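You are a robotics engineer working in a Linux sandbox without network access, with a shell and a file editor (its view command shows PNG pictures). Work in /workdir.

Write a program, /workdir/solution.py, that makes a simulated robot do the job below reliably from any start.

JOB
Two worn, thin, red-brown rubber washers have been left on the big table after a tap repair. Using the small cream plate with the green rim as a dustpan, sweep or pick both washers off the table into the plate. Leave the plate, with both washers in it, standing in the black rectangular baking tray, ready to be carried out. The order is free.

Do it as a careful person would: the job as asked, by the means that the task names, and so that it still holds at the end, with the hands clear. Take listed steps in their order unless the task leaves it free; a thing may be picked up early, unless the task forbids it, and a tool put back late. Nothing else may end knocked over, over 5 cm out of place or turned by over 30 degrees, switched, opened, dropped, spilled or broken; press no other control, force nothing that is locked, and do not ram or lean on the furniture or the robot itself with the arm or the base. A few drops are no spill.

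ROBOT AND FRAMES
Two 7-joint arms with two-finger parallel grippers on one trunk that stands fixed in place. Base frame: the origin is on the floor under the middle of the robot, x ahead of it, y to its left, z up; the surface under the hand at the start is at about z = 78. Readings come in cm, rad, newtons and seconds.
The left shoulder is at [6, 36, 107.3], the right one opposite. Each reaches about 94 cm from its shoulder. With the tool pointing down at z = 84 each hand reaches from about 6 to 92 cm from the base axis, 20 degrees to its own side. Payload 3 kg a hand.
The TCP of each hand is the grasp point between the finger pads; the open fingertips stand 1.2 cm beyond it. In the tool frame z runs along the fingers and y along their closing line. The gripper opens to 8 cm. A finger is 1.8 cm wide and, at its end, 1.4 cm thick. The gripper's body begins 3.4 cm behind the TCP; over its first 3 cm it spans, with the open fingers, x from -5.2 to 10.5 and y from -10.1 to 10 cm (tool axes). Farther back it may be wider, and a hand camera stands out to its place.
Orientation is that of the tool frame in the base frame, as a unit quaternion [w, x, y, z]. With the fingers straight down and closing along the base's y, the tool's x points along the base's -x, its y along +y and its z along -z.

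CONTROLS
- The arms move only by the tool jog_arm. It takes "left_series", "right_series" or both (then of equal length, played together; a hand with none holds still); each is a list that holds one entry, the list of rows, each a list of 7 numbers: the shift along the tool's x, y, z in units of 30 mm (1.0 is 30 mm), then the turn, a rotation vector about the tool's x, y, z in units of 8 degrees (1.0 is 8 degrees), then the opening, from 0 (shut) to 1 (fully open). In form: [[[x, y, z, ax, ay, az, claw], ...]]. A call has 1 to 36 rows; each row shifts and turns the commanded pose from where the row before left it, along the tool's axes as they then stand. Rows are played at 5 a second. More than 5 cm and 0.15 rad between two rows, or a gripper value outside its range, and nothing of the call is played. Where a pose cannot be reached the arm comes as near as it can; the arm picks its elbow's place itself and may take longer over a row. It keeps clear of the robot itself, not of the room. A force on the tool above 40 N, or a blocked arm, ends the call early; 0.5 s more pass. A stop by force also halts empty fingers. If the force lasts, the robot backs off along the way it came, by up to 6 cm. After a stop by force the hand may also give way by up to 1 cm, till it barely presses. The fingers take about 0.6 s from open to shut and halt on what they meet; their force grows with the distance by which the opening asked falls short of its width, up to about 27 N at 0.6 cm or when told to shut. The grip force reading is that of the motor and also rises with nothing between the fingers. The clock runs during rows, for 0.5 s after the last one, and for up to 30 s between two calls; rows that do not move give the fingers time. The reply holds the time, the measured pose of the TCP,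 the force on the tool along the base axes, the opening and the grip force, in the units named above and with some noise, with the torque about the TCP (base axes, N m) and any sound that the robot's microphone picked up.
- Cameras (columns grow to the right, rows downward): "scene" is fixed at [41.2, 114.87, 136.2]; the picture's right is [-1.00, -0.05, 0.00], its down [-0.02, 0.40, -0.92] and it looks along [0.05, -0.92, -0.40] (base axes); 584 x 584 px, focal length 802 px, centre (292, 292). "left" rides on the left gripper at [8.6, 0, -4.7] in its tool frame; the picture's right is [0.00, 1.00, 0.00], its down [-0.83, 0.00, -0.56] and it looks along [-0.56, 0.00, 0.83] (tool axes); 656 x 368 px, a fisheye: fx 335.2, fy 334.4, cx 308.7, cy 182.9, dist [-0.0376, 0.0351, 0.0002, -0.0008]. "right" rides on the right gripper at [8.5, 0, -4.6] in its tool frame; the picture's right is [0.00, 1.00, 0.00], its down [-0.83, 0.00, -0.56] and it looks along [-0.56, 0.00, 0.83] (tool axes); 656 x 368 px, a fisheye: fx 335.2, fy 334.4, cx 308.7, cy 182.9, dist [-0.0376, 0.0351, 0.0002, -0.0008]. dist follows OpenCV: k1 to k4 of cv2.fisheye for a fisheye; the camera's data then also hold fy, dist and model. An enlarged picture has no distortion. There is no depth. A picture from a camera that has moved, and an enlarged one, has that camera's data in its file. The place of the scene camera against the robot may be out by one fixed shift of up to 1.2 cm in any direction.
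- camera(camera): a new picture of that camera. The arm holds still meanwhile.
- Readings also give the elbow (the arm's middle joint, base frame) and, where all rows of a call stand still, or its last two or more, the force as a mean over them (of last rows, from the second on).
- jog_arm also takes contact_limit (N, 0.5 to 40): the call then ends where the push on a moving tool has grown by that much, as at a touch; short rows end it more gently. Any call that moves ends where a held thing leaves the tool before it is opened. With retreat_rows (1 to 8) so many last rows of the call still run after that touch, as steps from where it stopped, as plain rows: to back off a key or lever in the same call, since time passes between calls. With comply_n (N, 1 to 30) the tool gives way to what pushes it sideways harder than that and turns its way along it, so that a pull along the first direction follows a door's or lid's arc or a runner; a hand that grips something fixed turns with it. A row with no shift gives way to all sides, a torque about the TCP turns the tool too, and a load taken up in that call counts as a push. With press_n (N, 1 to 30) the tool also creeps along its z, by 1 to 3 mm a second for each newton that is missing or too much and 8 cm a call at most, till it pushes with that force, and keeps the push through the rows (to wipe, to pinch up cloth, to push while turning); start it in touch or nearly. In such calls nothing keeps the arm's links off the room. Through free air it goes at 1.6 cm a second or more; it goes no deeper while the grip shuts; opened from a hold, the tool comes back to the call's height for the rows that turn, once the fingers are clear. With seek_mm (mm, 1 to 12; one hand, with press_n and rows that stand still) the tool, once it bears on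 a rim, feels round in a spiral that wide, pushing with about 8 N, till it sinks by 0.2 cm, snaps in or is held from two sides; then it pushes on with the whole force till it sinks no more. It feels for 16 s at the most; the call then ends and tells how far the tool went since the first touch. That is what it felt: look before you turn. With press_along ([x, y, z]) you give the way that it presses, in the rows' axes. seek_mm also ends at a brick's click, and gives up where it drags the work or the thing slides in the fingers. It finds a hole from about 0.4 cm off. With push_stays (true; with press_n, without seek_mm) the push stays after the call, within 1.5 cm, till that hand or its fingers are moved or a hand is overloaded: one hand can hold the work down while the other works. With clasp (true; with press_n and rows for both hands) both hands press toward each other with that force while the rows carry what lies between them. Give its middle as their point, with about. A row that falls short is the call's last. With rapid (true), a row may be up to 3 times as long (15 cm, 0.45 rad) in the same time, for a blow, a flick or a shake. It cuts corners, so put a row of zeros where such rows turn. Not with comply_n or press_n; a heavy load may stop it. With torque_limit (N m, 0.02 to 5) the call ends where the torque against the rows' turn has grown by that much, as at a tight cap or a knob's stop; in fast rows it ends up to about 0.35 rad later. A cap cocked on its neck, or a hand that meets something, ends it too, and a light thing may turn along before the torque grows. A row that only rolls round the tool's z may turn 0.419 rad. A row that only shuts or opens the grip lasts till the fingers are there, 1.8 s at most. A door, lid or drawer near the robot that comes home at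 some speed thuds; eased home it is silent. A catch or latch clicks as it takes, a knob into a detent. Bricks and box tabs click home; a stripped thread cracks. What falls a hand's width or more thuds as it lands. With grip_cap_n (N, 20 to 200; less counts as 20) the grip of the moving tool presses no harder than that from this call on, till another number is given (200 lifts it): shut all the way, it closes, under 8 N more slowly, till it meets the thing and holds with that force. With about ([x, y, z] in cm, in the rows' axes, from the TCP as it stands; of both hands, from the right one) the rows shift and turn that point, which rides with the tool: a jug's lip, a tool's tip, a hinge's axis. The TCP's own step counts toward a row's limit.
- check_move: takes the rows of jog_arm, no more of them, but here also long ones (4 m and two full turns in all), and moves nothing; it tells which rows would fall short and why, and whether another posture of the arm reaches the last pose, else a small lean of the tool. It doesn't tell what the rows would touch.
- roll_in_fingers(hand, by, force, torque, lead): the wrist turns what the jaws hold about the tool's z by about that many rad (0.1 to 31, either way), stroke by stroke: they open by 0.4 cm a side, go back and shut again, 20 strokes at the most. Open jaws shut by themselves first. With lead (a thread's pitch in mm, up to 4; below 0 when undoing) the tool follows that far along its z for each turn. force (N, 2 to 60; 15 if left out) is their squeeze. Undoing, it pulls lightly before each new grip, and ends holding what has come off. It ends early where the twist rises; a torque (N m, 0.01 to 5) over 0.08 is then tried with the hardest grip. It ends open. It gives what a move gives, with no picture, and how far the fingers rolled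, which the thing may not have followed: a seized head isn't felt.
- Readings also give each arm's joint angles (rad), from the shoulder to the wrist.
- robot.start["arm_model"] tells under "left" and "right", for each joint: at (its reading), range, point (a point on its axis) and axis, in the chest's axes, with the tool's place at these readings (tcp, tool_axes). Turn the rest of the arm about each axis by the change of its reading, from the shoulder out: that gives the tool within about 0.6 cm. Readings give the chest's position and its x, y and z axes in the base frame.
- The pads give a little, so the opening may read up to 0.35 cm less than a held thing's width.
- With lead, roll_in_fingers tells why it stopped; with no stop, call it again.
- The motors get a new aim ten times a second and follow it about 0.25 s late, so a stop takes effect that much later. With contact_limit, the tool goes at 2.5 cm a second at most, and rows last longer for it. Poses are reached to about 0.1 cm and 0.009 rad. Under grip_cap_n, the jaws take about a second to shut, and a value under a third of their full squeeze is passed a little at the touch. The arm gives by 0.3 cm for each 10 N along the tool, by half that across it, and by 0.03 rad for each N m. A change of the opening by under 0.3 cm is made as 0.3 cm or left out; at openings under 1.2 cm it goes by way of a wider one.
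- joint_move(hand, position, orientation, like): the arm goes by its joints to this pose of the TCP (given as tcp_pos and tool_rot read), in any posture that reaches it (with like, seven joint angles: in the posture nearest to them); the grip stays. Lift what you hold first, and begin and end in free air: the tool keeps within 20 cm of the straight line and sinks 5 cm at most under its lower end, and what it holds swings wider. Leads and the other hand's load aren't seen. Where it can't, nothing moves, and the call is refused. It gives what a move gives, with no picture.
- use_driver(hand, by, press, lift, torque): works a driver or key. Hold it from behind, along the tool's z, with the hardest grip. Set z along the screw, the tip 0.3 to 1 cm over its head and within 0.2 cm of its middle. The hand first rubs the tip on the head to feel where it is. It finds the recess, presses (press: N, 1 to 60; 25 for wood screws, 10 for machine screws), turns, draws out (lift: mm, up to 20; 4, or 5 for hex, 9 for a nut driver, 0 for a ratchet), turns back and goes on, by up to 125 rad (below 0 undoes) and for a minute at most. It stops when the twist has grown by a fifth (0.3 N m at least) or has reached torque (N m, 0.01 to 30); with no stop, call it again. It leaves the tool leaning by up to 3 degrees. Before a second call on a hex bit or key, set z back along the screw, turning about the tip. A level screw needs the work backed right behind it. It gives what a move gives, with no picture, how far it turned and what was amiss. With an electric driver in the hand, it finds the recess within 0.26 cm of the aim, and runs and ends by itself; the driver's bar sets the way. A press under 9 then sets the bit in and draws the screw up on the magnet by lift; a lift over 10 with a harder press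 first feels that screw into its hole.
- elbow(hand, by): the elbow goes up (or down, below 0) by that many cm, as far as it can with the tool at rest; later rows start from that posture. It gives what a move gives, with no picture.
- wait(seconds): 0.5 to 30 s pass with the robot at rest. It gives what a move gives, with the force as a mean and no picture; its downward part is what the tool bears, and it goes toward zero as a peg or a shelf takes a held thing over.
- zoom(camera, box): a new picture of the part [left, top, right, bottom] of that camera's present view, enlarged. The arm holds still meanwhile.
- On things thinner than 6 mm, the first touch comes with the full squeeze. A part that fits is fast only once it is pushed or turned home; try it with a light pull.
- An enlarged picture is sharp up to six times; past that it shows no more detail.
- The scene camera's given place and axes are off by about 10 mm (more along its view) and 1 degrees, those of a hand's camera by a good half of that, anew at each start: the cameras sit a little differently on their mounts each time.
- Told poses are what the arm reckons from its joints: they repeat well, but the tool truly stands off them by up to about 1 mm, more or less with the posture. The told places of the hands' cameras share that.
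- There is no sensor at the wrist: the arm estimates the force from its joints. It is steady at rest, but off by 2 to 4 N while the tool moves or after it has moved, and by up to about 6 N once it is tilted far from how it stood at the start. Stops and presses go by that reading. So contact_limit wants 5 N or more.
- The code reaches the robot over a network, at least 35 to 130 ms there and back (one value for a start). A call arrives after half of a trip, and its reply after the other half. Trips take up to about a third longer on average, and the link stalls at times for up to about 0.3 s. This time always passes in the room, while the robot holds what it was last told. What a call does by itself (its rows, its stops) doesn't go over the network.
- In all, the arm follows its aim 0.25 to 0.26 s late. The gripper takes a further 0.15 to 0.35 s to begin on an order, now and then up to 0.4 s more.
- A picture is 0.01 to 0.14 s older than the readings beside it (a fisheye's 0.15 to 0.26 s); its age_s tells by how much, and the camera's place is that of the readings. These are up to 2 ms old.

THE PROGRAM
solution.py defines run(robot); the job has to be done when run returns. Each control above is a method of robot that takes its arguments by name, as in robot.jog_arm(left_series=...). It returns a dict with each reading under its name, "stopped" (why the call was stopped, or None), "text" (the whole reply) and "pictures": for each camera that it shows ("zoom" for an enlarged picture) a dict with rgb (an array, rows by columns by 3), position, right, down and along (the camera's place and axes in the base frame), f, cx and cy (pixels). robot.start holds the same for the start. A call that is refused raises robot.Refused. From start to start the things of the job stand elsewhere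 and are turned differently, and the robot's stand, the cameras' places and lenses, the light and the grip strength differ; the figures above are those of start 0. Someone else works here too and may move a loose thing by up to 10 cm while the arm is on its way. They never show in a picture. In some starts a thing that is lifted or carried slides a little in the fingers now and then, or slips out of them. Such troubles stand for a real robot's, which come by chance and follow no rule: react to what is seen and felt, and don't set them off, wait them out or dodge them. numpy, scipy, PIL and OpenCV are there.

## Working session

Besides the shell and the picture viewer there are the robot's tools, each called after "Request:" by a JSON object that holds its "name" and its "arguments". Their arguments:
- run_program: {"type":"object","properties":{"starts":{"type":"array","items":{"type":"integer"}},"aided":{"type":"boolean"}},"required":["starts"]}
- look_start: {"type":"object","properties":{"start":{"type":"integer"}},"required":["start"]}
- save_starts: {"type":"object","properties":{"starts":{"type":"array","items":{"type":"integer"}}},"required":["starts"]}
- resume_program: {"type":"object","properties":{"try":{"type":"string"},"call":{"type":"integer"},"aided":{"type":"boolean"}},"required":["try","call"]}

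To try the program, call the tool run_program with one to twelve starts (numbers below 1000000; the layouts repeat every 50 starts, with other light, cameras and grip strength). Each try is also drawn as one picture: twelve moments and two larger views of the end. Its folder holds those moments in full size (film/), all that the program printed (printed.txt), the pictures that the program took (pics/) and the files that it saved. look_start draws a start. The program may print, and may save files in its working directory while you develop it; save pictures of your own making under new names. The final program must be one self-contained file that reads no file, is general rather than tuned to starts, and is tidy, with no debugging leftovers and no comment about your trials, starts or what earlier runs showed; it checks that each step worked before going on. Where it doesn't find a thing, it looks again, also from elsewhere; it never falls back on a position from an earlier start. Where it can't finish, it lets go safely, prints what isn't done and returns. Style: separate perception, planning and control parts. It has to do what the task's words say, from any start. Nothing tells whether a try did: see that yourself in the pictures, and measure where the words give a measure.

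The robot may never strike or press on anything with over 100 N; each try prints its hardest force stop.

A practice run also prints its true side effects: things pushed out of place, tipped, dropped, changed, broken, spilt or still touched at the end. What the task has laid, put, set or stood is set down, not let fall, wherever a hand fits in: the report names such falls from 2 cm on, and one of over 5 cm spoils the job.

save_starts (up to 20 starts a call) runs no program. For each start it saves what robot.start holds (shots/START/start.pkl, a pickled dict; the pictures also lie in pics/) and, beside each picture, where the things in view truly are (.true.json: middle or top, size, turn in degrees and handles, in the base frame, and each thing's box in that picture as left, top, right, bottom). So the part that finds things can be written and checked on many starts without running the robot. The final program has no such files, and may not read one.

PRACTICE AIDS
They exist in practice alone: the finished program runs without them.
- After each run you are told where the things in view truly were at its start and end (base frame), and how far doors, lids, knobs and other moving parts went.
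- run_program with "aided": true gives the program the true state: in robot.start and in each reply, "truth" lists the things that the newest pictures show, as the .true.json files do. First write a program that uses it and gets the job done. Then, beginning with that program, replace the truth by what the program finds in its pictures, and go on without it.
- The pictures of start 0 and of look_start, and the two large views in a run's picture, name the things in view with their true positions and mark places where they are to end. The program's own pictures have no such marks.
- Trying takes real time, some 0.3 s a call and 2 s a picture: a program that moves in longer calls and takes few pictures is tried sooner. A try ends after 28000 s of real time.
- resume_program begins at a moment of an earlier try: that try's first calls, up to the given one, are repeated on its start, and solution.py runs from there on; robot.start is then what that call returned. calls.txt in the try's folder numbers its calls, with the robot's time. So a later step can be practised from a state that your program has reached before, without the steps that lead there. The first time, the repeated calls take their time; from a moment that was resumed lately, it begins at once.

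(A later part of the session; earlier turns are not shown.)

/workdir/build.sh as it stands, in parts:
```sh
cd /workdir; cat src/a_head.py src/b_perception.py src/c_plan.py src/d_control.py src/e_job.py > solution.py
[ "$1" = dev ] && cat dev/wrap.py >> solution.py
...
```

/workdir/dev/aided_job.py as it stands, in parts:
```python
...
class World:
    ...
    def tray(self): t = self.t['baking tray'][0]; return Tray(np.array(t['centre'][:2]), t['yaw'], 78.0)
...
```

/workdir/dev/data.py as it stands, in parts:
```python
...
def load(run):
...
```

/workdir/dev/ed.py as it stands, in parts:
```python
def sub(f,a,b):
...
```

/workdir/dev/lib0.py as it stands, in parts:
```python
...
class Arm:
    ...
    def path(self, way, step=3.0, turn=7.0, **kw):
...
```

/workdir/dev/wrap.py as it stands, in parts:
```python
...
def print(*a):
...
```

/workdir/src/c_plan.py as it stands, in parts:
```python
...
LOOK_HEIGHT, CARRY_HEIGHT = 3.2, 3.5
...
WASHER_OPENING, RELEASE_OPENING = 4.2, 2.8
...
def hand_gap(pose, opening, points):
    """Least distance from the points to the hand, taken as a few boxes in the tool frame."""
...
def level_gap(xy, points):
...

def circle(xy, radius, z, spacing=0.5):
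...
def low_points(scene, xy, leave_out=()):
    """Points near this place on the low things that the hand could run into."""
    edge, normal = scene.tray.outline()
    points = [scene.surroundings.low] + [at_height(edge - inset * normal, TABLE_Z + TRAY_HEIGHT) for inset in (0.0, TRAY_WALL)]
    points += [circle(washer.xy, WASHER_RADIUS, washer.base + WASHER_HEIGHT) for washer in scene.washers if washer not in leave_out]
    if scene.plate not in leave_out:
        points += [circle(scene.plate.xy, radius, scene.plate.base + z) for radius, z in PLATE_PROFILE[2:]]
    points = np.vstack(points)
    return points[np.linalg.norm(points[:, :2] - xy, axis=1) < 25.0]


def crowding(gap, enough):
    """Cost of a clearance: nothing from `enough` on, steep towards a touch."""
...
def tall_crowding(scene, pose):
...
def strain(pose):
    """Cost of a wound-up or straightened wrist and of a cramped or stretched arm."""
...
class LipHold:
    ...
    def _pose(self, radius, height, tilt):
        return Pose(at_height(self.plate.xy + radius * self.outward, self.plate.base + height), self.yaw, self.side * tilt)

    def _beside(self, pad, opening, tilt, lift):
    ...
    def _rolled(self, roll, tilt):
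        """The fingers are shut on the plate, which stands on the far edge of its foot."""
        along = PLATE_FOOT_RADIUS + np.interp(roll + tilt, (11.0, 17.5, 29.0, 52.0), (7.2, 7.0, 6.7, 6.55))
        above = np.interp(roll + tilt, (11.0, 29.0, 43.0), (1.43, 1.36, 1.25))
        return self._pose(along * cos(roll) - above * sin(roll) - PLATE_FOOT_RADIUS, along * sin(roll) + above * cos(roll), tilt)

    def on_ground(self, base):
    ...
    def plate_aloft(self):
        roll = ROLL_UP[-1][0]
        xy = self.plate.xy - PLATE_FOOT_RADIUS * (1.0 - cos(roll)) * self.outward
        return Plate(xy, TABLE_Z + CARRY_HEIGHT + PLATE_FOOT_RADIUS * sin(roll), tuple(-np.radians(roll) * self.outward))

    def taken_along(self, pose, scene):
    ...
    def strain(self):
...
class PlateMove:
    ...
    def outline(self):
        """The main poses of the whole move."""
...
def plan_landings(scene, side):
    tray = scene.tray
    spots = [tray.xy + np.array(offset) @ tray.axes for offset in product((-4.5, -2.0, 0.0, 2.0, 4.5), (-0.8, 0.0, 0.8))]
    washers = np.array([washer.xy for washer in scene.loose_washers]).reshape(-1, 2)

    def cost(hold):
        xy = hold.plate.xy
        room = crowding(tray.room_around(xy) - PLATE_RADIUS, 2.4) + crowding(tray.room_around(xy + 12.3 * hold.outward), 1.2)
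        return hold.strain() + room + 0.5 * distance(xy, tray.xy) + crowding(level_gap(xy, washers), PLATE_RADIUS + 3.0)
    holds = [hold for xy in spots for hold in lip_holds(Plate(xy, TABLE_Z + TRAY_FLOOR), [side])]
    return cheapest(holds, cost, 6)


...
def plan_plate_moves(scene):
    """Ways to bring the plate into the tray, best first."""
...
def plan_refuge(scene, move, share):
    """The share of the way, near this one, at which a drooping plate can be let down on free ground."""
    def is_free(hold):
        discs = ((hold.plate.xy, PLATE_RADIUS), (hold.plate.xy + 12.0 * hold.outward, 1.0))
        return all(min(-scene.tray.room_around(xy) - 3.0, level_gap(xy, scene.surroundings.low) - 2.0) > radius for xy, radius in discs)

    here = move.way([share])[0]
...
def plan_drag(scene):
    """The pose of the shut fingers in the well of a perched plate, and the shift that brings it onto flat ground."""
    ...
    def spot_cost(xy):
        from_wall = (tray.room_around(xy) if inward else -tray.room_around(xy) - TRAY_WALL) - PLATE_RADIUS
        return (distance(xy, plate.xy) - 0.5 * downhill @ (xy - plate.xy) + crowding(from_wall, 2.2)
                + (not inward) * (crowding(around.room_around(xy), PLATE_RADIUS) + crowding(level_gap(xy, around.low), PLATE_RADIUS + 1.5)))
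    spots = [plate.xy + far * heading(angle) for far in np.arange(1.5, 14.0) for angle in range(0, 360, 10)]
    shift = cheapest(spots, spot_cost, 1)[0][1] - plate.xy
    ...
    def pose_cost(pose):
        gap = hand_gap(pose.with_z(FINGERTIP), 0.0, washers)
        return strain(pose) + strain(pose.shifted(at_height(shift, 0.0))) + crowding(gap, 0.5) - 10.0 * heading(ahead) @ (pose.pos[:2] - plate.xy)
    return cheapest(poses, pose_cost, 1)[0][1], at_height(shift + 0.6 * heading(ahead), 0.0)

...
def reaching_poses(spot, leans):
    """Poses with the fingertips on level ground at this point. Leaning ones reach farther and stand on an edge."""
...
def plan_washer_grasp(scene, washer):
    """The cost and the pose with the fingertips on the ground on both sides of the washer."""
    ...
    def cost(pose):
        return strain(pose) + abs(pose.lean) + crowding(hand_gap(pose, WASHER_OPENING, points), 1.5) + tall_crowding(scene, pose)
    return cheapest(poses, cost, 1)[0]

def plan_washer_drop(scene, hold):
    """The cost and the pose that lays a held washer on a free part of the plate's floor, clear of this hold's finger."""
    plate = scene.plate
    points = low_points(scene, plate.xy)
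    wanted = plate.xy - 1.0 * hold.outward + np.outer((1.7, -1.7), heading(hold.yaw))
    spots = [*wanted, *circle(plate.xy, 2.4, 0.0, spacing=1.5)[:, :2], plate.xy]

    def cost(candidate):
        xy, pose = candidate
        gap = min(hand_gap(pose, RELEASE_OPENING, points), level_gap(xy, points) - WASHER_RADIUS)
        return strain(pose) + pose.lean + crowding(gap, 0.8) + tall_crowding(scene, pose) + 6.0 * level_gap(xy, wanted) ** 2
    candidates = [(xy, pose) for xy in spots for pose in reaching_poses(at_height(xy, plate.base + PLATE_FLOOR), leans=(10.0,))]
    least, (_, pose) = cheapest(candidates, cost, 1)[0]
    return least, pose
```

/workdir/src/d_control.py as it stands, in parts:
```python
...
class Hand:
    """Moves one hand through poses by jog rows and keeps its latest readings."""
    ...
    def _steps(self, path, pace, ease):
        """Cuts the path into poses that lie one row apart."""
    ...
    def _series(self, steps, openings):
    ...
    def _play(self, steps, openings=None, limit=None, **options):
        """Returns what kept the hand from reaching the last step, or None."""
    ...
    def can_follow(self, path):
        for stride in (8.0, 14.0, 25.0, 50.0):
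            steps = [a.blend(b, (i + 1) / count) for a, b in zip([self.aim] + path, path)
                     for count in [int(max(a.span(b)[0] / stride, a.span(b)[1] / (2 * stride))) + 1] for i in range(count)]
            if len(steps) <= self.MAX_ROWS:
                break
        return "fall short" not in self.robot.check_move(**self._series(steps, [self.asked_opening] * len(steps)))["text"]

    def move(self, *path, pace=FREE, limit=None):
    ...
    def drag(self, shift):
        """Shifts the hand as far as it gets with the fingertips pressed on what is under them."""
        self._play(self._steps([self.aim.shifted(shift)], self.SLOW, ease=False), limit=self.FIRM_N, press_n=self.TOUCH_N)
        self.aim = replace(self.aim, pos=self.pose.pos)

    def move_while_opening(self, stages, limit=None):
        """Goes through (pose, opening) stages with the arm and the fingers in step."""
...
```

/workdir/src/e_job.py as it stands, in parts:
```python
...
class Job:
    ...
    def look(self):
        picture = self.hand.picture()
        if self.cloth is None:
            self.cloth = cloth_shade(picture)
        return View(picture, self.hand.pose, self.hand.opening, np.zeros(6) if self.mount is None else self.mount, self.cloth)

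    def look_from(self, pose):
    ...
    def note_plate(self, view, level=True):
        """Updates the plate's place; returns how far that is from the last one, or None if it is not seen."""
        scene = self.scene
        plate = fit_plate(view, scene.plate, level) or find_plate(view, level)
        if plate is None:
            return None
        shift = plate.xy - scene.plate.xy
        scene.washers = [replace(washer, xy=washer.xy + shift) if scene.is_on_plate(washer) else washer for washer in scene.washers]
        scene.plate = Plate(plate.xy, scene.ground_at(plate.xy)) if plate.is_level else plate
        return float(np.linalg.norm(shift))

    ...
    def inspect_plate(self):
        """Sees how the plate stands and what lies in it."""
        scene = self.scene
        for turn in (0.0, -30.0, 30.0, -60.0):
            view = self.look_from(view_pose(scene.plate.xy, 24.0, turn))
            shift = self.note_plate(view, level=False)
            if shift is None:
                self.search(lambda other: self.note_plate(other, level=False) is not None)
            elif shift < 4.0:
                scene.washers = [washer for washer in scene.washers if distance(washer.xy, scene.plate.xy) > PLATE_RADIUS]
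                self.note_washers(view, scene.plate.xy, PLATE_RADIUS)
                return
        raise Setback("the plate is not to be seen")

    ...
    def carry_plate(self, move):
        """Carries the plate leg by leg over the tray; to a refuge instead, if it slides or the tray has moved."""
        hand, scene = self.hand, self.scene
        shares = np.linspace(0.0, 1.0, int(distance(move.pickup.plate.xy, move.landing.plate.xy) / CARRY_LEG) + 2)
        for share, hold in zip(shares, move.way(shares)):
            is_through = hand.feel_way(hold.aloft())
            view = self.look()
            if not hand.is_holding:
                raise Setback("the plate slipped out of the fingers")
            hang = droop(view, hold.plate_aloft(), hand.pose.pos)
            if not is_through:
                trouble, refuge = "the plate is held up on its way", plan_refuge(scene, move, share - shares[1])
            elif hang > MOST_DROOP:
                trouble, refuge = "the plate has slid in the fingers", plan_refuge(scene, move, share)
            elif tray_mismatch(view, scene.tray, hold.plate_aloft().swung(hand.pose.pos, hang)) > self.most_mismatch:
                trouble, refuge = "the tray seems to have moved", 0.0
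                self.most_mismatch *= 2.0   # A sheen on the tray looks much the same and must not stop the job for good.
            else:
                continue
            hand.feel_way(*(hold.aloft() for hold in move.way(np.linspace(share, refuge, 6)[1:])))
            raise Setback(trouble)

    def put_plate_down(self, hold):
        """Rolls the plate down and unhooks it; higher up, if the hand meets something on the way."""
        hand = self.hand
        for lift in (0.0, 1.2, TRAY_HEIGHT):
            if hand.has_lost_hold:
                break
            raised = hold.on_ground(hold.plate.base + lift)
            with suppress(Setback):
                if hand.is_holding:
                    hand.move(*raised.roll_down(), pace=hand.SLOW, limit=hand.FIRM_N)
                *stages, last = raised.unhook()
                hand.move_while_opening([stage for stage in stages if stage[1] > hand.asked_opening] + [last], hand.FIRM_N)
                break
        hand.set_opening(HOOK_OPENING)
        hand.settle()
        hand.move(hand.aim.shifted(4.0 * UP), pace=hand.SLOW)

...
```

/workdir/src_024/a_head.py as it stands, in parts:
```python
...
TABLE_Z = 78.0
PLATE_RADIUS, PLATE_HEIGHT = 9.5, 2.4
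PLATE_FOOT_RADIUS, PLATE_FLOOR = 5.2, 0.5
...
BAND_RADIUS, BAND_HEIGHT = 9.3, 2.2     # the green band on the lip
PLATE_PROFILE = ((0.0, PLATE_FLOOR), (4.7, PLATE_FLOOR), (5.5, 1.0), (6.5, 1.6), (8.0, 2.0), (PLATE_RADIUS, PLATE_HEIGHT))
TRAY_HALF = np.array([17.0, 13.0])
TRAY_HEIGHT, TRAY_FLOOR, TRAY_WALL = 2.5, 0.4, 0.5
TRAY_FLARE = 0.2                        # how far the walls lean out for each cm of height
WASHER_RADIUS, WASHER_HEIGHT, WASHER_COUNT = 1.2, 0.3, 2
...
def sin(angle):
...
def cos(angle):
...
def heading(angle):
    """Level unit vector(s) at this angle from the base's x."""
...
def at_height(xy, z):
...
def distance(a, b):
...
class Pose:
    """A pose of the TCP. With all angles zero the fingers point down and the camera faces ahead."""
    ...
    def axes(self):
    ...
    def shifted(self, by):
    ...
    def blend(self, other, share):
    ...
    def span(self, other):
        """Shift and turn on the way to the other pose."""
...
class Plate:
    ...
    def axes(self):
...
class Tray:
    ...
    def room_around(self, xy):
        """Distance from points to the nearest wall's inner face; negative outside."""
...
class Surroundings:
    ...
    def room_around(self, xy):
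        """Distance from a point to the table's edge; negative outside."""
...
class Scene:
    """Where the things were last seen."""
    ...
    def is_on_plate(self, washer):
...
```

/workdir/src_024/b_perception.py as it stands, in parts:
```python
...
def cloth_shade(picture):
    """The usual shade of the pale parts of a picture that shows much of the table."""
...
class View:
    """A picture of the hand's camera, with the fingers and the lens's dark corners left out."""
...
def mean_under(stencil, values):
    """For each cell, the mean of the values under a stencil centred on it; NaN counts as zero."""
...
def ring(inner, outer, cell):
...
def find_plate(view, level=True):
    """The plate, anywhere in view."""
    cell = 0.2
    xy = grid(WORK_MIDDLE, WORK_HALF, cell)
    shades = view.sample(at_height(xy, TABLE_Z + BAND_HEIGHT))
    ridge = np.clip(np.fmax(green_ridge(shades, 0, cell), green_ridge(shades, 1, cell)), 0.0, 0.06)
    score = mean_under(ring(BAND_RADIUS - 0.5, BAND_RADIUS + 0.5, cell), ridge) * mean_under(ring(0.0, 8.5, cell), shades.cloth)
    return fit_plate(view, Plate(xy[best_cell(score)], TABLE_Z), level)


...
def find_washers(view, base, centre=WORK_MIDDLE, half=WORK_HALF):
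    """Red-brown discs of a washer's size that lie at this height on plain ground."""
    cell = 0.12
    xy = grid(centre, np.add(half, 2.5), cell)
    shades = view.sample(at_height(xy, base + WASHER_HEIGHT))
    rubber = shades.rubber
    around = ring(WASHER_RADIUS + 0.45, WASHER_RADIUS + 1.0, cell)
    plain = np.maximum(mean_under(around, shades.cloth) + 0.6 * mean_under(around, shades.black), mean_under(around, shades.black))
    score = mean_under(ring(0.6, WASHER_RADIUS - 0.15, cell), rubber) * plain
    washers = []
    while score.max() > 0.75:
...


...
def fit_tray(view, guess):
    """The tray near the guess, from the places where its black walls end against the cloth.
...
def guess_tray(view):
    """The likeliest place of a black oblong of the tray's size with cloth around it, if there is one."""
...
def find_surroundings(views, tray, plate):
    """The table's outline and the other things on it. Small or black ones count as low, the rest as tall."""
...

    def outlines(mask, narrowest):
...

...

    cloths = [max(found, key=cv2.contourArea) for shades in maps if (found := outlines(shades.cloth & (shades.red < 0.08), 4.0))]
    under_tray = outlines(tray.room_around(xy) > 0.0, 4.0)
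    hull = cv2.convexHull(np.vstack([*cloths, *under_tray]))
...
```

```bash
cd /workdir; cp solution.py /tmp/sol_before.py; cat > /tmp/e.py <<'EOF'
import sys; sys.path.insert(0,'dev')
from ed import sub
A,B,C,D,E='a_head.py','b_perception.py','c_plan.py','d_control.py','e_job.py'
sub(A,'''PLATE_PROFILE = ((0.0, PLATE_FLOOR), (4.7, PLATE_FLOOR), (5.5, 1.0), (6.5, 1.6), (8.0, 2.0), (PLATE_RADIUS, PLATE_HEIGHT))
''','''PLATE_PROFILE = ((0.0, PLATE_FLOOR), (4.7, PLATE_FLOOR), (5.5, 1.0), (6.5, 1.6), (8.0, 2.0),
                 (PLATE_RADIUS, PLATE_HEIGHT))      # radius and height along its upper face
''')
sub(B,'''    score = mean_under(ring(BAND_RADIUS - 0.5, BAND_RADIUS + 0.5, cell), ridge) * mean_under(ring(0.0, 8.5, cell), shades.cloth)
''','''    band, face = ring(BAND_RADIUS - 0.5, BAND_RADIUS + 0.5, cell), ring(0.0, 8.5, cell)
    score = mean_under(band, ridge) * mean_under(face, shades.cloth)
''')
sub(B,'''    plain = np.maximum(mean_under(around, shades.cloth) + 0.6 * mean_under(around, shades.black), mean_under(around, shades.black))
''','''    pale, black = mean_under(around, shades.cloth), mean_under(around, shades.black)
    plain = np.maximum(pale + 0.6 * black, black)
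''')
sub(B,'''    cloths = [max(found, key=cv2.contourArea) for shades in maps if (found := outlines(shades.cloth & (shades.red < 0.08), 4.0))]
''','''    patches = [outlines(shades.cloth & (shades.red < 0.08), 4.0) for shades in maps]
    cloths = [max(found, key=cv2.contourArea) for found in patches if found]
''')
sub(C,'''    points = [scene.surroundings.low] + [at_height(edge - inset * normal, TABLE_Z + TRAY_HEIGHT) for inset in (0.0, TRAY_WALL)]
    points += [circle(washer.xy, WASHER_RADIUS, washer.base + WASHER_HEIGHT) for washer in scene.washers if washer not in leave_out]
''','''    points = [scene.surroundings.low]
    points += [at_height(edge - inset * normal, TABLE_Z + TRAY_HEIGHT) for inset in (0.0, TRAY_WALL)]
    points += [circle(washer.xy, WASHER_RADIUS, washer.base + WASHER_HEIGHT)
               for washer in scene.washers if washer not in leave_out]
''')
sub(C,'''        return Pose(at_height(self.plate.xy + radius * self.outward, self.plate.base + height), self.yaw, self.side * tilt)
''','''        pos = at_height(self.plate.xy + radius * self.outward, self.plate.base + height)
        return Pose(pos, self.yaw, self.side * tilt)
''')
sub(C,'''        return self._pose(along * cos(roll) - above * sin(roll) - PLATE_FOOT_RADIUS, along * sin(roll) + above * cos(roll), tilt)
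''','''        radius = along * cos(roll) - above * sin(roll) - PLATE_FOOT_RADIUS
        return self._pose(radius, along * sin(roll) + above * cos(roll), tilt)
''')
sub(C,'''        return Plate(xy, TABLE_Z + CARRY_HEIGHT + PLATE_FOOT_RADIUS * sin(roll), tuple(-np.radians(roll) * self.outward))
''','''        base = TABLE_Z + CARRY_HEIGHT + PLATE_FOOT_RADIUS * sin(roll)
        return Plate(xy, base, tuple(-np.radians(roll) * self.outward))
''')
sub(C,'''    spots = [tray.xy + np.array(offset) @ tray.axes for offset in product((-4.5, -2.0, 0.0, 2.0, 4.5), (-0.8, 0.0, 0.8))]
''','''    spots = tray.xy + np.array(list(product((-4.5, -2.0, 0.0, 2.0, 4.5), (-0.8, 0.0, 0.8)))) @ tray.axes
''')
sub(C,'''        room = crowding(tray.room_around(xy) - PLATE_RADIUS, 2.4) + crowding(tray.room_around(xy + 12.3 * hold.outward), 1.2)
''','''        finger = xy + 12.3 * hold.outward
        room = crowding(tray.room_around(xy) - PLATE_RADIUS, 2.4) + crowding(tray.room_around(finger), 1.2)
''')
sub(C,'''    def is_free(hold):
        discs = ((hold.plate.xy, PLATE_RADIUS), (hold.plate.xy + 12.0 * hold.outward, 1.0))
        return all(min(-scene.tray.room_around(xy) - 3.0, level_gap(xy, scene.surroundings.low) - 2.0) > radius for xy, radius in discs)
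''','''    def free_radius(xy):
        return min(-scene.tray.room_around(xy) - 3.0, level_gap(xy, scene.surroundings.low) - 2.0)

    def is_free(hold):
        return free_radius(hold.plate.xy) > PLATE_RADIUS and free_radius(hold.plate.xy + 12.0 * hold.outward) > 1.0
''')
sub(C,'''        return (distance(xy, plate.xy) - 0.5 * downhill @ (xy - plate.xy) + crowding(from_wall, 2.2)
                + (not inward) * (crowding(around.room_around(xy), PLATE_RADIUS) + crowding(level_gap(xy, around.low), PLATE_RADIUS + 1.5)))
''','''        cost = distance(xy, plate.xy) - 0.5 * downhill @ (xy - plate.xy) + crowding(from_wall, 2.2)
        if not inward:
            cost += crowding(around.room_around(xy), PLATE_RADIUS)
            cost += crowding(level_gap(xy, around.low), PLATE_RADIUS + 1.5)
        return cost
''')
sub(C,'''        return strain(pose) + strain(pose.shifted(at_height(shift, 0.0))) + crowding(gap, 0.5) - 10.0 * heading(ahead) @ (pose.pos[:2] - plate.xy)
''','''        lead = heading(ahead) @ (pose.pos[:2] - plate.xy)
        return strain(pose) + strain(pose.shifted(at_height(shift, 0.0))) + crowding(gap, 0.5) - 10.0 * lead
''')
sub(C,'''        return strain(pose) + abs(pose.lean) + crowding(hand_gap(pose, WASHER_OPENING, points), 1.5) + tall_crowding(scene, pose)
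''','''        gap = hand_gap(pose, WASHER_OPENING, points)
        return strain(pose) + abs(pose.lean) + crowding(gap, 1.5) + tall_crowding(scene, pose)
''')
sub(C,'''"""The cost and the pose that lays a held washer on a free part of the plate's floor, clear of this hold's finger."""''','''"""The cost and the pose that lays a held washer on the plate's floor, clear of this hold's finger."""''')
sub(C,'''        return strain(pose) + pose.lean + crowding(gap, 0.8) + tall_crowding(scene, pose) + 6.0 * level_gap(xy, wanted) ** 2
    candidates = [(xy, pose) for xy in spots for pose in reaching_poses(at_height(xy, plate.base + PLATE_FLOOR), leans=(10.0,))]
''','''        astray = level_gap(xy, wanted)
        return strain(pose) + pose.lean + crowding(gap, 0.8) + tall_crowding(scene, pose) + 6.0 * astray ** 2
    floor = plate.base + PLATE_FLOOR
    candidates = [(xy, pose) for xy in spots for pose in reaching_poses(at_height(xy, floor), leans=(10.0,))]
''')
sub(D,'''        for stride in (8.0, 14.0, 25.0, 50.0):
            steps = [a.blend(b, (i + 1) / count) for a, b in zip([self.aim] + path, path)
                     for count in [int(max(a.span(b)[0] / stride, a.span(b)[1] / (2 * stride))) + 1] for i in range(count)]
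            if len(steps) <= self.MAX_ROWS:
                break
        return "fall short" not in self.robot.check_move(**self._series(steps, [self.asked_opening] * len(steps)))["text"]
''','''        """Asks the robot whether it reaches the whole path, cut as finely as one call allows."""
        for stride in (8.0, 14.0, 25.0, 50.0):
            steps = []
            for a, b in zip([self.aim] + path, path):
                shift, turn = a.span(b)
                count = int(max(shift, turn / 2) / stride) + 1
                steps += [a.blend(b, (i + 1) / count) for i in range(count)]
            if len(steps) <= self.MAX_ROWS:
                break
        reply = self.robot.check_move(**self._series(steps, [self.asked_opening] * len(steps)))
        return "fall short" not in reply["text"]
''')
sub(D,'''        self._play(self._steps([self.aim.shifted(shift)], self.SLOW, ease=False), limit=self.FIRM_N, press_n=self.TOUCH_N)
''','''        steps = self._steps([self.aim.shifted(shift)], self.SLOW, ease=False)
        self._play(steps, limit=self.FIRM_N, press_n=self.TOUCH_N)
''')
sub(E,'''        return View(picture, self.hand.pose, self.hand.opening, np.zeros(6) if self.mount is None else self.mount, self.cloth)
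''','''        mount = np.zeros(6) if self.mount is None else self.mount
        return View(picture, self.hand.pose, self.hand.opening, mount, self.cloth)
''')
sub(E,'''        scene.washers = [replace(washer, xy=washer.xy + shift) if scene.is_on_plate(washer) else washer for washer in scene.washers]
''','''        scene.washers = [replace(washer, xy=washer.xy + shift) if scene.is_on_plate(washer) else washer
                         for washer in scene.washers]
''')
sub(E,'''                scene.washers = [washer for washer in scene.washers if distance(washer.xy, scene.plate.xy) > PLATE_RADIUS]
''','''                scene.washers = [old for old in scene.washers if distance(old.xy, scene.plate.xy) > PLATE_RADIUS]
''')
sub(E,'''                self.most_mismatch *= 2.0   # A sheen on the tray looks much the same and must not stop the job for good.
''','''                self.most_mismatch *= 2.0   # A sheen on the tray looks alike and must not stop the job for good.
''')
sub(E,'''                hand.move_while_opening([stage for stage in stages if stage[1] > hand.asked_opening] + [last], hand.FIRM_N)
''','''                to_come = [(pose, opening) for pose, opening in stages if opening > hand.asked_opening]
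                hand.move_while_opening(to_come + [last], hand.FIRM_N)
''')
EOF
python /tmp/e.py && sh build.sh && awk 'length>120' solution.py | wc -l
cat > /tmp/eq.py <<'EOF'
# old and new build must perceive and plan alike on recorded pictures
import sys; sys.path[:0]=['dev','/tmp','.']
from data import *
import sol_before as O, solution as N
def go(M, run):
    L=load(run); out=[]
    cloth=M.cloth_shade(L[0]['pic'])
    V=lambda e: M.View(e['pic'], M.Pose(*e['pose']), e['opening'], e['mount'] if e['mount'] is not None else np.zeros(6), cloth)
    sv=[V(e) for e in L if e['tag'] in('survey','<listcomp>')][:2]
    plate=M.find_plate(V(L[3])); plate=M.Plate(plate.xy,78.0)
    tv=V(next(e for e in L if e['tag']=='tray_from_above')); tray,_=M.fit_tray(tv,M.guess_tray(tv))
    sc=M.Scene(plate,tray,M.find_washers(sv[0],78.4),M.find_surroundings(sv,tray,plate))
    mv=M.plan_plate_moves(sc)[0]
    out+=[plate.xy,tray.xy,sc.surroundings.table.ravel(),[mv.bow,mv.pickup.yaw,mv.landing.yaw],mv.landing.plate.xy]+[p.pos for p in mv.outline()]
    out+=[[M.plan_refuge(sc,mv,s) for s in (.2,.4,.6,.8)], mv.pickup.plate_aloft().band_centre]
    for w in sc.washers: c,p=M.plan_washer_grasp(sc,w); out+=[[c,p.yaw],p.pos]
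    c,p=M.plan_washer_drop(sc,mv.pickup); out+=[[c,p.yaw],p.pos]
    for k in (-1,1):
        sc.plate=M.Plate(tray.xy-(17-5*k)*tray.axes[0],79.0,tuple(0.3*k*tray.axes[0])); p,s=M.plan_drag(sc); out+=[p.pos,s]
    h=M.Hand.__new__(M.Hand); h.aim=M.Pose(np.array([50.,0,100])); h.side='left'; h.asked_opening=8.0
    class R:
        def check_move(self,**k): out.append(np.ravel(k['left_series'])); return {'text':''}
    h.robot=R(); h.can_follow(mv.outline())
    return np.concatenate([np.ravel(o) for o in out]), mv.bow
for r in sorted(glob.glob('runs/026_*')):
    (a,_),(b,bow)=go(O,r),go(N,r); print(r,a.shape==b.shape and np.abs(a-b).max(),'bow',bow)
EOF
python /tmp/eq.py
```

```text
0
runs/026_start103 0.0 bow 6
runs/026_start104 0.0 bow 0
runs/026_start105 0.0 bow 6
runs/026_start106 0.0 bow 4
runs/026_start107 0.0 bow 4
runs/026_start78 0.0 bow 0
```

```bash
cd /workdir; tail -4 solution.py; grep -c "_Spy\|hack" solution.py; md5sum solution.py; cp solution.py dev/final_candidate_1.py
```

```text
def run(robot):
    Job(robot).run()
0
f70d147bccbcbacbe6d62f518ea0051d  solution.py
```

Request:
{"name": "run_program", "arguments": {"starts": [30,31,32,33,34,35,36,37,38,39], "aided": false}}

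```text
start 30: the program ran to its end; ended at 274 s after 170 calls; force stops 0; side effects: none; picture: runs/027_start30/film.png
truly, at the start (base frame, cm): tap washer middle [63.9, -0.2, 78.1], turned 71.0 degrees; small plate middle [36.4, -8.8, 79.2], turned 21.0 degrees; tap washer middle [57.3, -7.6, 78.1], turned 56.0 degrees; baking tray middle [83.6, 17.8, 79.2], turned 141.0 degrees; cork middle [65.7, -9.1, 79.2], turned 45.0 degrees; empty carboy middle [72.4, -40.0, 103.0], turned 103.0 degrees; disc player plug middle [85.2, 42.1, 81.2], turned 45.0 degrees
truly, at the end (base frame, cm): tap washer middle [85.6, 17.7, 79.0], turned 73.0 degrees; small plate middle [83.6, 18.2, 79.6], turned 16.0 degrees; tap washer middle [84.1, 20.3, 79.0], turned 38.0 degrees; baking tray middle [83.6, 17.8, 79.2], turned 141.0 degrees; disc player plug middle [85.2, 42.1, 81.2], turned 45.0 degrees; disc player cord middle [94.0, 50.9, 89.5]; cork middle [65.7, -9.1, 79.2], turned 45.0 degrees; wrapped sweet middle [106.3, 1.8, 80.8], turned -147.0 degrees; wrapped sweet middle [103.9, -1.2, 79.2], turned -122.0 degrees; wrapped sweet middle [102.3, -4.7, 80.8], turned -97.0 degrees; wrapped sweet middle [106.4, -3.1, 82.4], turned -143.0 degrees; wrapped sweet middle [107.0, -2.7, 80.8], turned -125.0 degrees; wrapped sweet middle [110.1, 2.7, 79.2], turned -172.0 degrees; wrapped sweet middle [107.4, -2.1, 79.2], turned -134.0 degrees; wrapped sweet middle [103.1, -8.5, 79.2], turned -73.0 degrees
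Done: the plate stands in the tray with both washers in it.

start 31: the program ran to its end; ended at 255 s after 164 calls; force stops 0; side effects: none; picture: runs/027_start31/film.png
truly, at the start (base frame, cm): tap washer middle [58.1, 8.0, 78.1], turned -126.0 degrees; small plate middle [41.4, -9.1, 79.2], turned -171.0 degrees; tap washer middle [61.1, -4.7, 78.1], turned 90.0 degrees; baking tray middle [75.6, 13.2, 79.2], turned 134.0 degrees; cork middle [65.7, -9.1, 79.2], turned 45.0 degrees; empty carboy middle [72.4, -40.0, 103.0], turned 103.0 degrees; disc player plug middle [85.2, 42.1, 81.2], turned 45.0 degrees; carboy cap middle [72.8, -41.7, 127.0], turned 45.0 degrees; disc player cord middle [94.0, 50.9, 89.5]; glass stopper middle [86.0, -32.5, 84.7], turned 45.0 degrees
truly, at the end (base frame, cm): tap washer middle [73.2, 12.3, 79.0], turned -3.0 degrees; small plate middle [75.7, 13.0, 79.6], turned -142.0 degrees; tap washer middle [75.9, 9.5, 79.0], turned 100.0 degrees; baking tray middle [75.6, 13.2, 79.2], turned 134.0 degrees; cork middle [65.7, -9.1, 79.2], turned 45.0 degrees; disc player plug middle [85.2, 42.1, 81.2], turned 45.0 degrees; wrapped sweet middle [102.3, -4.7, 80.8], turned -97.0 degrees
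Done: the plate stands in the tray with both washers in it.

start 32: the program ran to its end; ended at 378 s after 228 calls; force stops 0; side effects: none; picture: runs/027_start32/film.png
truly, at the start (base frame, cm): tap washer middle [56.6, 7.1, 78.1], turned -158.0 degrees; small plate middle [38.7, -21.2, 79.2], turned -26.0 degrees; tap washer middle [52.1, -8.1, 78.1], turned 56.0 degrees; baking tray middle [80.6, 15.5, 79.2], turned 45.0 degrees; empty carboy middle [72.4, -40.0, 103.0], turned 103.0 degrees; cork middle [65.7, -9.1, 79.2], turned 45.0 degrees; glass stopper middle [86.0, -32.5, 84.7], turned 45.0 degrees; toy drone middle [94.3, -27.1, 79.5], turned 49.0 degrees; disc player plug middle [85.2, 42.1, 81.2], turned 45.0 degrees
truly, at the end (base frame, cm): tap washer middle [78.5, 13.6, 79.0], turned 131.0 degrees; small plate middle [80.2, 15.4, 79.6], turned -5.0 degrees; tap washer middle [81.4, 13.7, 79.0], turned -125.0 degrees; baking tray middle [80.6, 15.5, 79.2], turned 45.0 degrees; disc player plug middle [85.2, 42.1, 81.2], turned 45.0 degrees; cork middle [65.7, -9.1, 79.2], turned 45.0 degrees; disc player cord middle [94.0, 50.9, 89.5]; wrapped sweet middle [102.3, -4.7, 80.8], turned -97.0 degrees; wrapped sweet middle [106.3, 1.8, 80.8], turned -147.0 degrees; wrapped sweet middle [103.9, -1.2, 79.2], turned -122.0 degrees; wrapped sweet middle [106.4, -3.1, 82.4], turned -143.0 degrees; wrapped sweet middle [107.0, -2.7, 80.8], turned -125.0 degrees
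Setback: stopped in row 9 (left hand): the held thing left the tool; the commanded pose is now the measured one.
Setback: stopped in row 18 (left hand): the held thing left the tool; the commanded pose is now the measured one.
Done: the plate stands in the tray with both washers in it.

start 33: the program ran to its end; ended at 326 s after 201 calls; force stops 0; side effects: none; picture: runs/027_start33/film.png
truly, at the start (base frame, cm): tap washer middle [68.6, 3.9, 78.1], turned 95.0 degrees; small plate middle [42.4, -6.1, 79.2], turned 167.0 degrees; tap washer middle [49.7, 10.7, 78.1], turned -54.0 degrees; baking tray middle [82.5, 17.4, 79.2], turned 126.0 degrees; empty carboy middle [76.0, -36.4, 103.0], turned 103.0 degrees; cork middle [69.2, -5.6, 79.2], turned 45.0 degrees; disc player plug middle [88.8, 45.6, 81.2], turned 45.0 degrees
truly, at the end (base frame, cm): tap washer middle [87.3, 16.4, 79.0], turned 109.0 degrees; small plate middle [82.7, 17.1, 79.6], turned 153.0 degrees; tap washer middle [87.0, 18.8, 79.0], turned -74.0 degrees; baking tray middle [82.5, 17.4, 79.2], turned 126.0 degrees; cork middle [69.2, -5.6, 79.2], turned 45.0 degrees; disc player plug middle [88.8, 45.6, 81.2], turned 45.0 degrees; wrapped sweet middle [105.8, -1.2, 80.8], turned -97.0 degrees; wrapped sweet middle [107.4, 2.3, 79.2], turned -122.0 degrees; wrapped sweet middle [109.9, 5.3, 80.8], turned -147.0 degrees; disc player cord middle [97.5, 54.4, 89.5]; wrapped sweet middle [109.9, 0.4, 82.4], turned -143.0 degrees; wrapped sweet middle [110.6, 0.9, 80.8], turned -125.0 degrees
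Setback: the plate has slid in the fingers.
Done: the plate stands in the tray with both washers in it.

start 34: the program ran to its end; ended at 275 s after 170 calls; force stops 0; side effects: none; picture: runs/027_start34/film.png
truly, at the start (base frame, cm): tap washer middle [58.5, 8.5, 78.1], turned -86.0 degrees; small plate middle [42.6, -24.9, 79.2], turned 146.0 degrees; tap washer middle [44.5, 4.3, 78.1], turned -52.0 degrees; baking tray middle [77.8, 19.1, 79.2], turned 51.0 degrees; cork middle [65.7, -9.1, 79.2], turned 45.0 degrees; empty carboy middle [72.4, -40.0, 103.0], turned 103.0 degrees; glass stopper middle [86.0, -32.5, 84.7], turned 45.0 degrees; disc player plug middle [85.2, 42.1, 81.2], turned 45.0 degrees
truly, at the end (base frame, cm): tap washer middle [79.5, 19.6, 79.0], turned 2.0 degrees; small plate middle [77.5, 19.8, 79.6], turned -176.0 degrees; tap washer middle [77.3, 21.9, 79.0], turned -31.0 degrees; baking tray middle [77.8, 19.1, 79.2], turned 51.0 degrees; disc player plug middle [85.2, 42.1, 81.2], turned 45.0 degrees; cork middle [65.7, -9.1, 79.2], turned 45.0 degrees; disc player cord middle [94.0, 50.9, 89.5]
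Done: the plate stands in the tray with both washers in it.

start 35: the program ran to its end; ended at 410 s after 237 calls; force stops 0; side effects: none; picture: runs/027_start35/film.png
truly, at the start (base frame, cm): tap washer middle [57.2, 6.7, 78.1], turned -36.0 degrees; small plate middle [47.9, -18.4, 79.2], turned 16.0 degrees; tap washer middle [59.3, -5.2, 78.1], turned 118.0 degrees; baking tray middle [84.9, 16.2, 79.2], turned 138.0 degrees; empty carboy middle [72.4, -40.0, 103.0], turned 103.0 degrees; cork middle [65.7, -9.1, 79.2], turned 45.0 degrees; disc player plug middle [85.2, 42.1, 81.2], turned 45.0 degrees; glass stopper middle [86.0, -32.5, 84.7], turned 45.0 degrees
truly, at the end (base frame, cm): tap washer middle [88.5, 19.5, 79.0], turned -33.0 degrees; small plate middle [85.0, 16.5, 79.6], turned 24.0 degrees; tap washer middle [89.5, 17.4, 79.0], turned 155.0 degrees; baking tray middle [84.9, 16.2, 79.2], turned 138.0 degrees; disc player plug middle [85.2, 42.1, 81.2], turned 45.0 degrees; cork middle [65.7, -9.1, 79.2], turned 45.0 degrees; disc player cord middle [94.0, 50.9, 89.5]; wrapped sweet middle [106.3, 1.8, 80.8], turned -147.0 degrees; wrapped sweet middle [102.3, -4.7, 80.8], turned -97.0 degrees; wrapped sweet middle [103.9, -1.2, 79.2], turned -122.0 degrees; wrapped sweet middle [106.4, -3.1, 82.4], turned -143.0 degrees; wrapped sweet middle [107.0, -2.7, 80.8], turned -125.0 degrees; wrapped sweet middle [110.1, 2.7, 79.2], turned -172.0 degrees; wrapped sweet middle [107.4, -2.1, 79.2], turned -134.0 degrees; wrapped sweet middle [103.1, -8.5, 79.2], turned -73.0 degrees; wrapped sweet middle [113.9, 2.6, 80.8], turned 162.0 degrees
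Setback: the plate has slid in the fingers.
Setback: the plate has slid in the fingers.
Done: the plate stands in the tray with both washers in it.

start 36: the program ran to its end; ended at 284 s after 173 calls; force stops 0; side effects: none; picture: runs/027_start36/film.png
truly, at the start (base frame, cm): tap washer middle [53.8, 9.1, 78.1], turned 97.0 degrees; small plate middle [39.6, -24.3, 79.2], turned -39.0 degrees; tap washer middle [41.4, -1.4, 78.1], turned -106.0 degrees; baking tray middle [80.3, 13.4, 79.2], turned 36.0 degrees; cork middle [65.7, -9.1, 79.2], turned 45.0 degrees; empty carboy middle [72.4, -40.0, 103.0], turned 103.0 degrees; disc player plug middle [85.2, 42.1, 81.2], turned 45.0 degrees
truly, at the end (base frame, cm): tap washer middle [77.8, 10.0, 79.0], turned 160.0 degrees; small plate middle [79.9, 13.4, 79.6], turned -7.0 degrees; tap washer middle [81.4, 11.9, 79.0], turned -88.0 degrees; baking tray middle [80.3, 13.4, 79.2], turned 36.0 degrees; cork middle [65.7, -9.1, 79.2], turned 45.0 degrees; disc player plug middle [85.2, 42.1, 81.2], turned 45.0 degrees; wrapped sweet middle [102.3, -4.7, 80.8], turned -97.0 degrees; wrapped sweet middle [106.3, 1.8, 80.8], turned -147.0 degrees; wrapped sweet middle [103.9, -1.2, 79.2], turned -122.0 degrees; wrapped sweet middle [106.4, -3.1, 82.4], turned -143.0 degrees; disc player cord middle [94.0, 50.9, 89.5]; wrapped sweet middle [107.0, -2.7, 80.8], turned -125.0 degrees; wrapped sweet middle [103.1, -8.5, 79.2], turned -73.0 degrees; wrapped sweet middle [107.4, -2.1, 79.2], turned -134.0 degrees
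Done: the plate stands in the tray with both washers in it.

start 37: the program ran to its end; ended at 273 s after 172 calls; force stops 0; side effects: none; picture: runs/027_start37/film.png
truly, at the start (base frame, cm): tap washer middle [66.8, 2.8, 78.1], turned 178.0 degrees; small plate middle [36.7, -10.1, 79.2], turned -150.0 degrees; tap washer middle [61.5, -3.0, 78.1], turned -15.0 degrees; baking tray middle [82.9, 17.0, 79.2], turned -61.0 degrees; cork middle [69.2, -5.6, 79.2], turned 45.0 degrees; empty carboy middle [76.0, -36.4, 103.0], turned 103.0 degrees
truly, at the end (base frame, cm): tap washer middle [79.8, 16.3, 79.0], turned -107.0 degrees; small plate middle [82.0, 18.4, 79.6], turned -106.0 degrees; tap washer middle [83.1, 16.6, 79.0], turned 8.0 degrees; baking tray middle [82.9, 17.0, 79.2], turned -60.0 degrees; cork middle [69.2, -5.6, 79.2], turned 45.0 degrees; disc player plug middle [88.7, 45.6, 81.2], turned 45.0 degrees; disc player cord middle [97.5, 54.4, 89.5]; wrapped sweet middle [105.8, -1.1, 80.8], turned -97.0 degrees; wrapped sweet middle [109.9, 5.3, 80.8], turned -147.0 degrees; wrapped sweet middle [107.4, 2.3, 79.2], turned -122.0 degrees; wrapped sweet middle [109.9, 0.4, 82.4], turned -143.0 degrees
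Done: the plate stands in the tray with both washers in it.

start 38: the program ran to its end; ended at 272 s after 170 calls; force stops 0; side effects: none; picture: runs/027_start38/film.png
truly, at the start (base frame, cm): tap washer middle [63.4, 0.6, 78.1], turned 84.0 degrees; small plate middle [40.0, -24.8, 79.2], turned -38.0 degrees; tap washer middle [64.3, -13.9, 78.1], turned -60.0 degrees; baking tray middle [72.1, 17.3, 79.2], turned -33.0 degrees; cork middle [65.7, -9.1, 79.2], turned 45.0 degrees; empty carboy middle [72.4, -40.0, 103.0], turned 103.0 degrees; disc player plug middle [85.2, 42.1, 81.2], turned 45.0 degrees
truly, at the end (base frame, cm): tap washer middle [73.1, 12.6, 79.0], turned 108.0 degrees; small plate middle [72.3, 17.0, 79.6], turned -18.0 degrees; tap washer middle [70.3, 12.8, 79.0], turned -132.0 degrees; baking tray middle [72.1, 17.3, 79.2], turned -33.0 degrees; disc player plug middle [85.2, 42.1, 81.2], turned 45.0 degrees; cork middle [65.7, -9.1, 79.2], turned 45.0 degrees; disc player cord middle [94.0, 50.9, 89.5]
Done: the plate stands in the tray with both washers in it.

start 39: the program ran to its end; ended at 263 s after 166 calls; force stops 0; side effects: none; picture: runs/027_start39/film.png
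truly, at the start (base frame, cm): tap washer middle [54.4, 8.3, 78.1], turned 119.0 degrees; small plate middle [38.3, -15.4, 79.2], turned 168.0 degrees; tap washer middle [56.6, 2.7, 78.1], turned 133.0 degrees; baking tray middle [74.3, 15.2, 79.2], turned -36.0 degrees; cork middle [65.7, -9.1, 79.2], turned 45.0 degrees; empty carboy middle [72.4, -40.0, 103.0], turned 103.0 degrees; disc player plug middle [85.2, 42.1, 81.2], turned 45.0 degrees; disc player cord middle [94.0, 50.9, 89.5]; glass stopper middle [86.0, -32.5, 84.7], turned 45.0 degrees
truly, at the end (base frame, cm): tap washer middle [76.6, 14.5, 79.0], turned -177.0 degrees; small plate middle [74.5, 15.5, 79.6], turned 169.0 degrees; tap washer middle [75.3, 17.6, 79.0], turned 110.0 degrees; baking tray middle [74.3, 15.2, 79.2], turned -36.0 degrees; cork middle [65.7, -9.1, 79.2], turned 45.0 degrees; disc player plug middle [85.2, 42.1, 81.2], turned 45.0 degrees; disc player cord middle [94.0, 50.9, 89.5]
Done: the plate stands in the tray with both washers in it.
```

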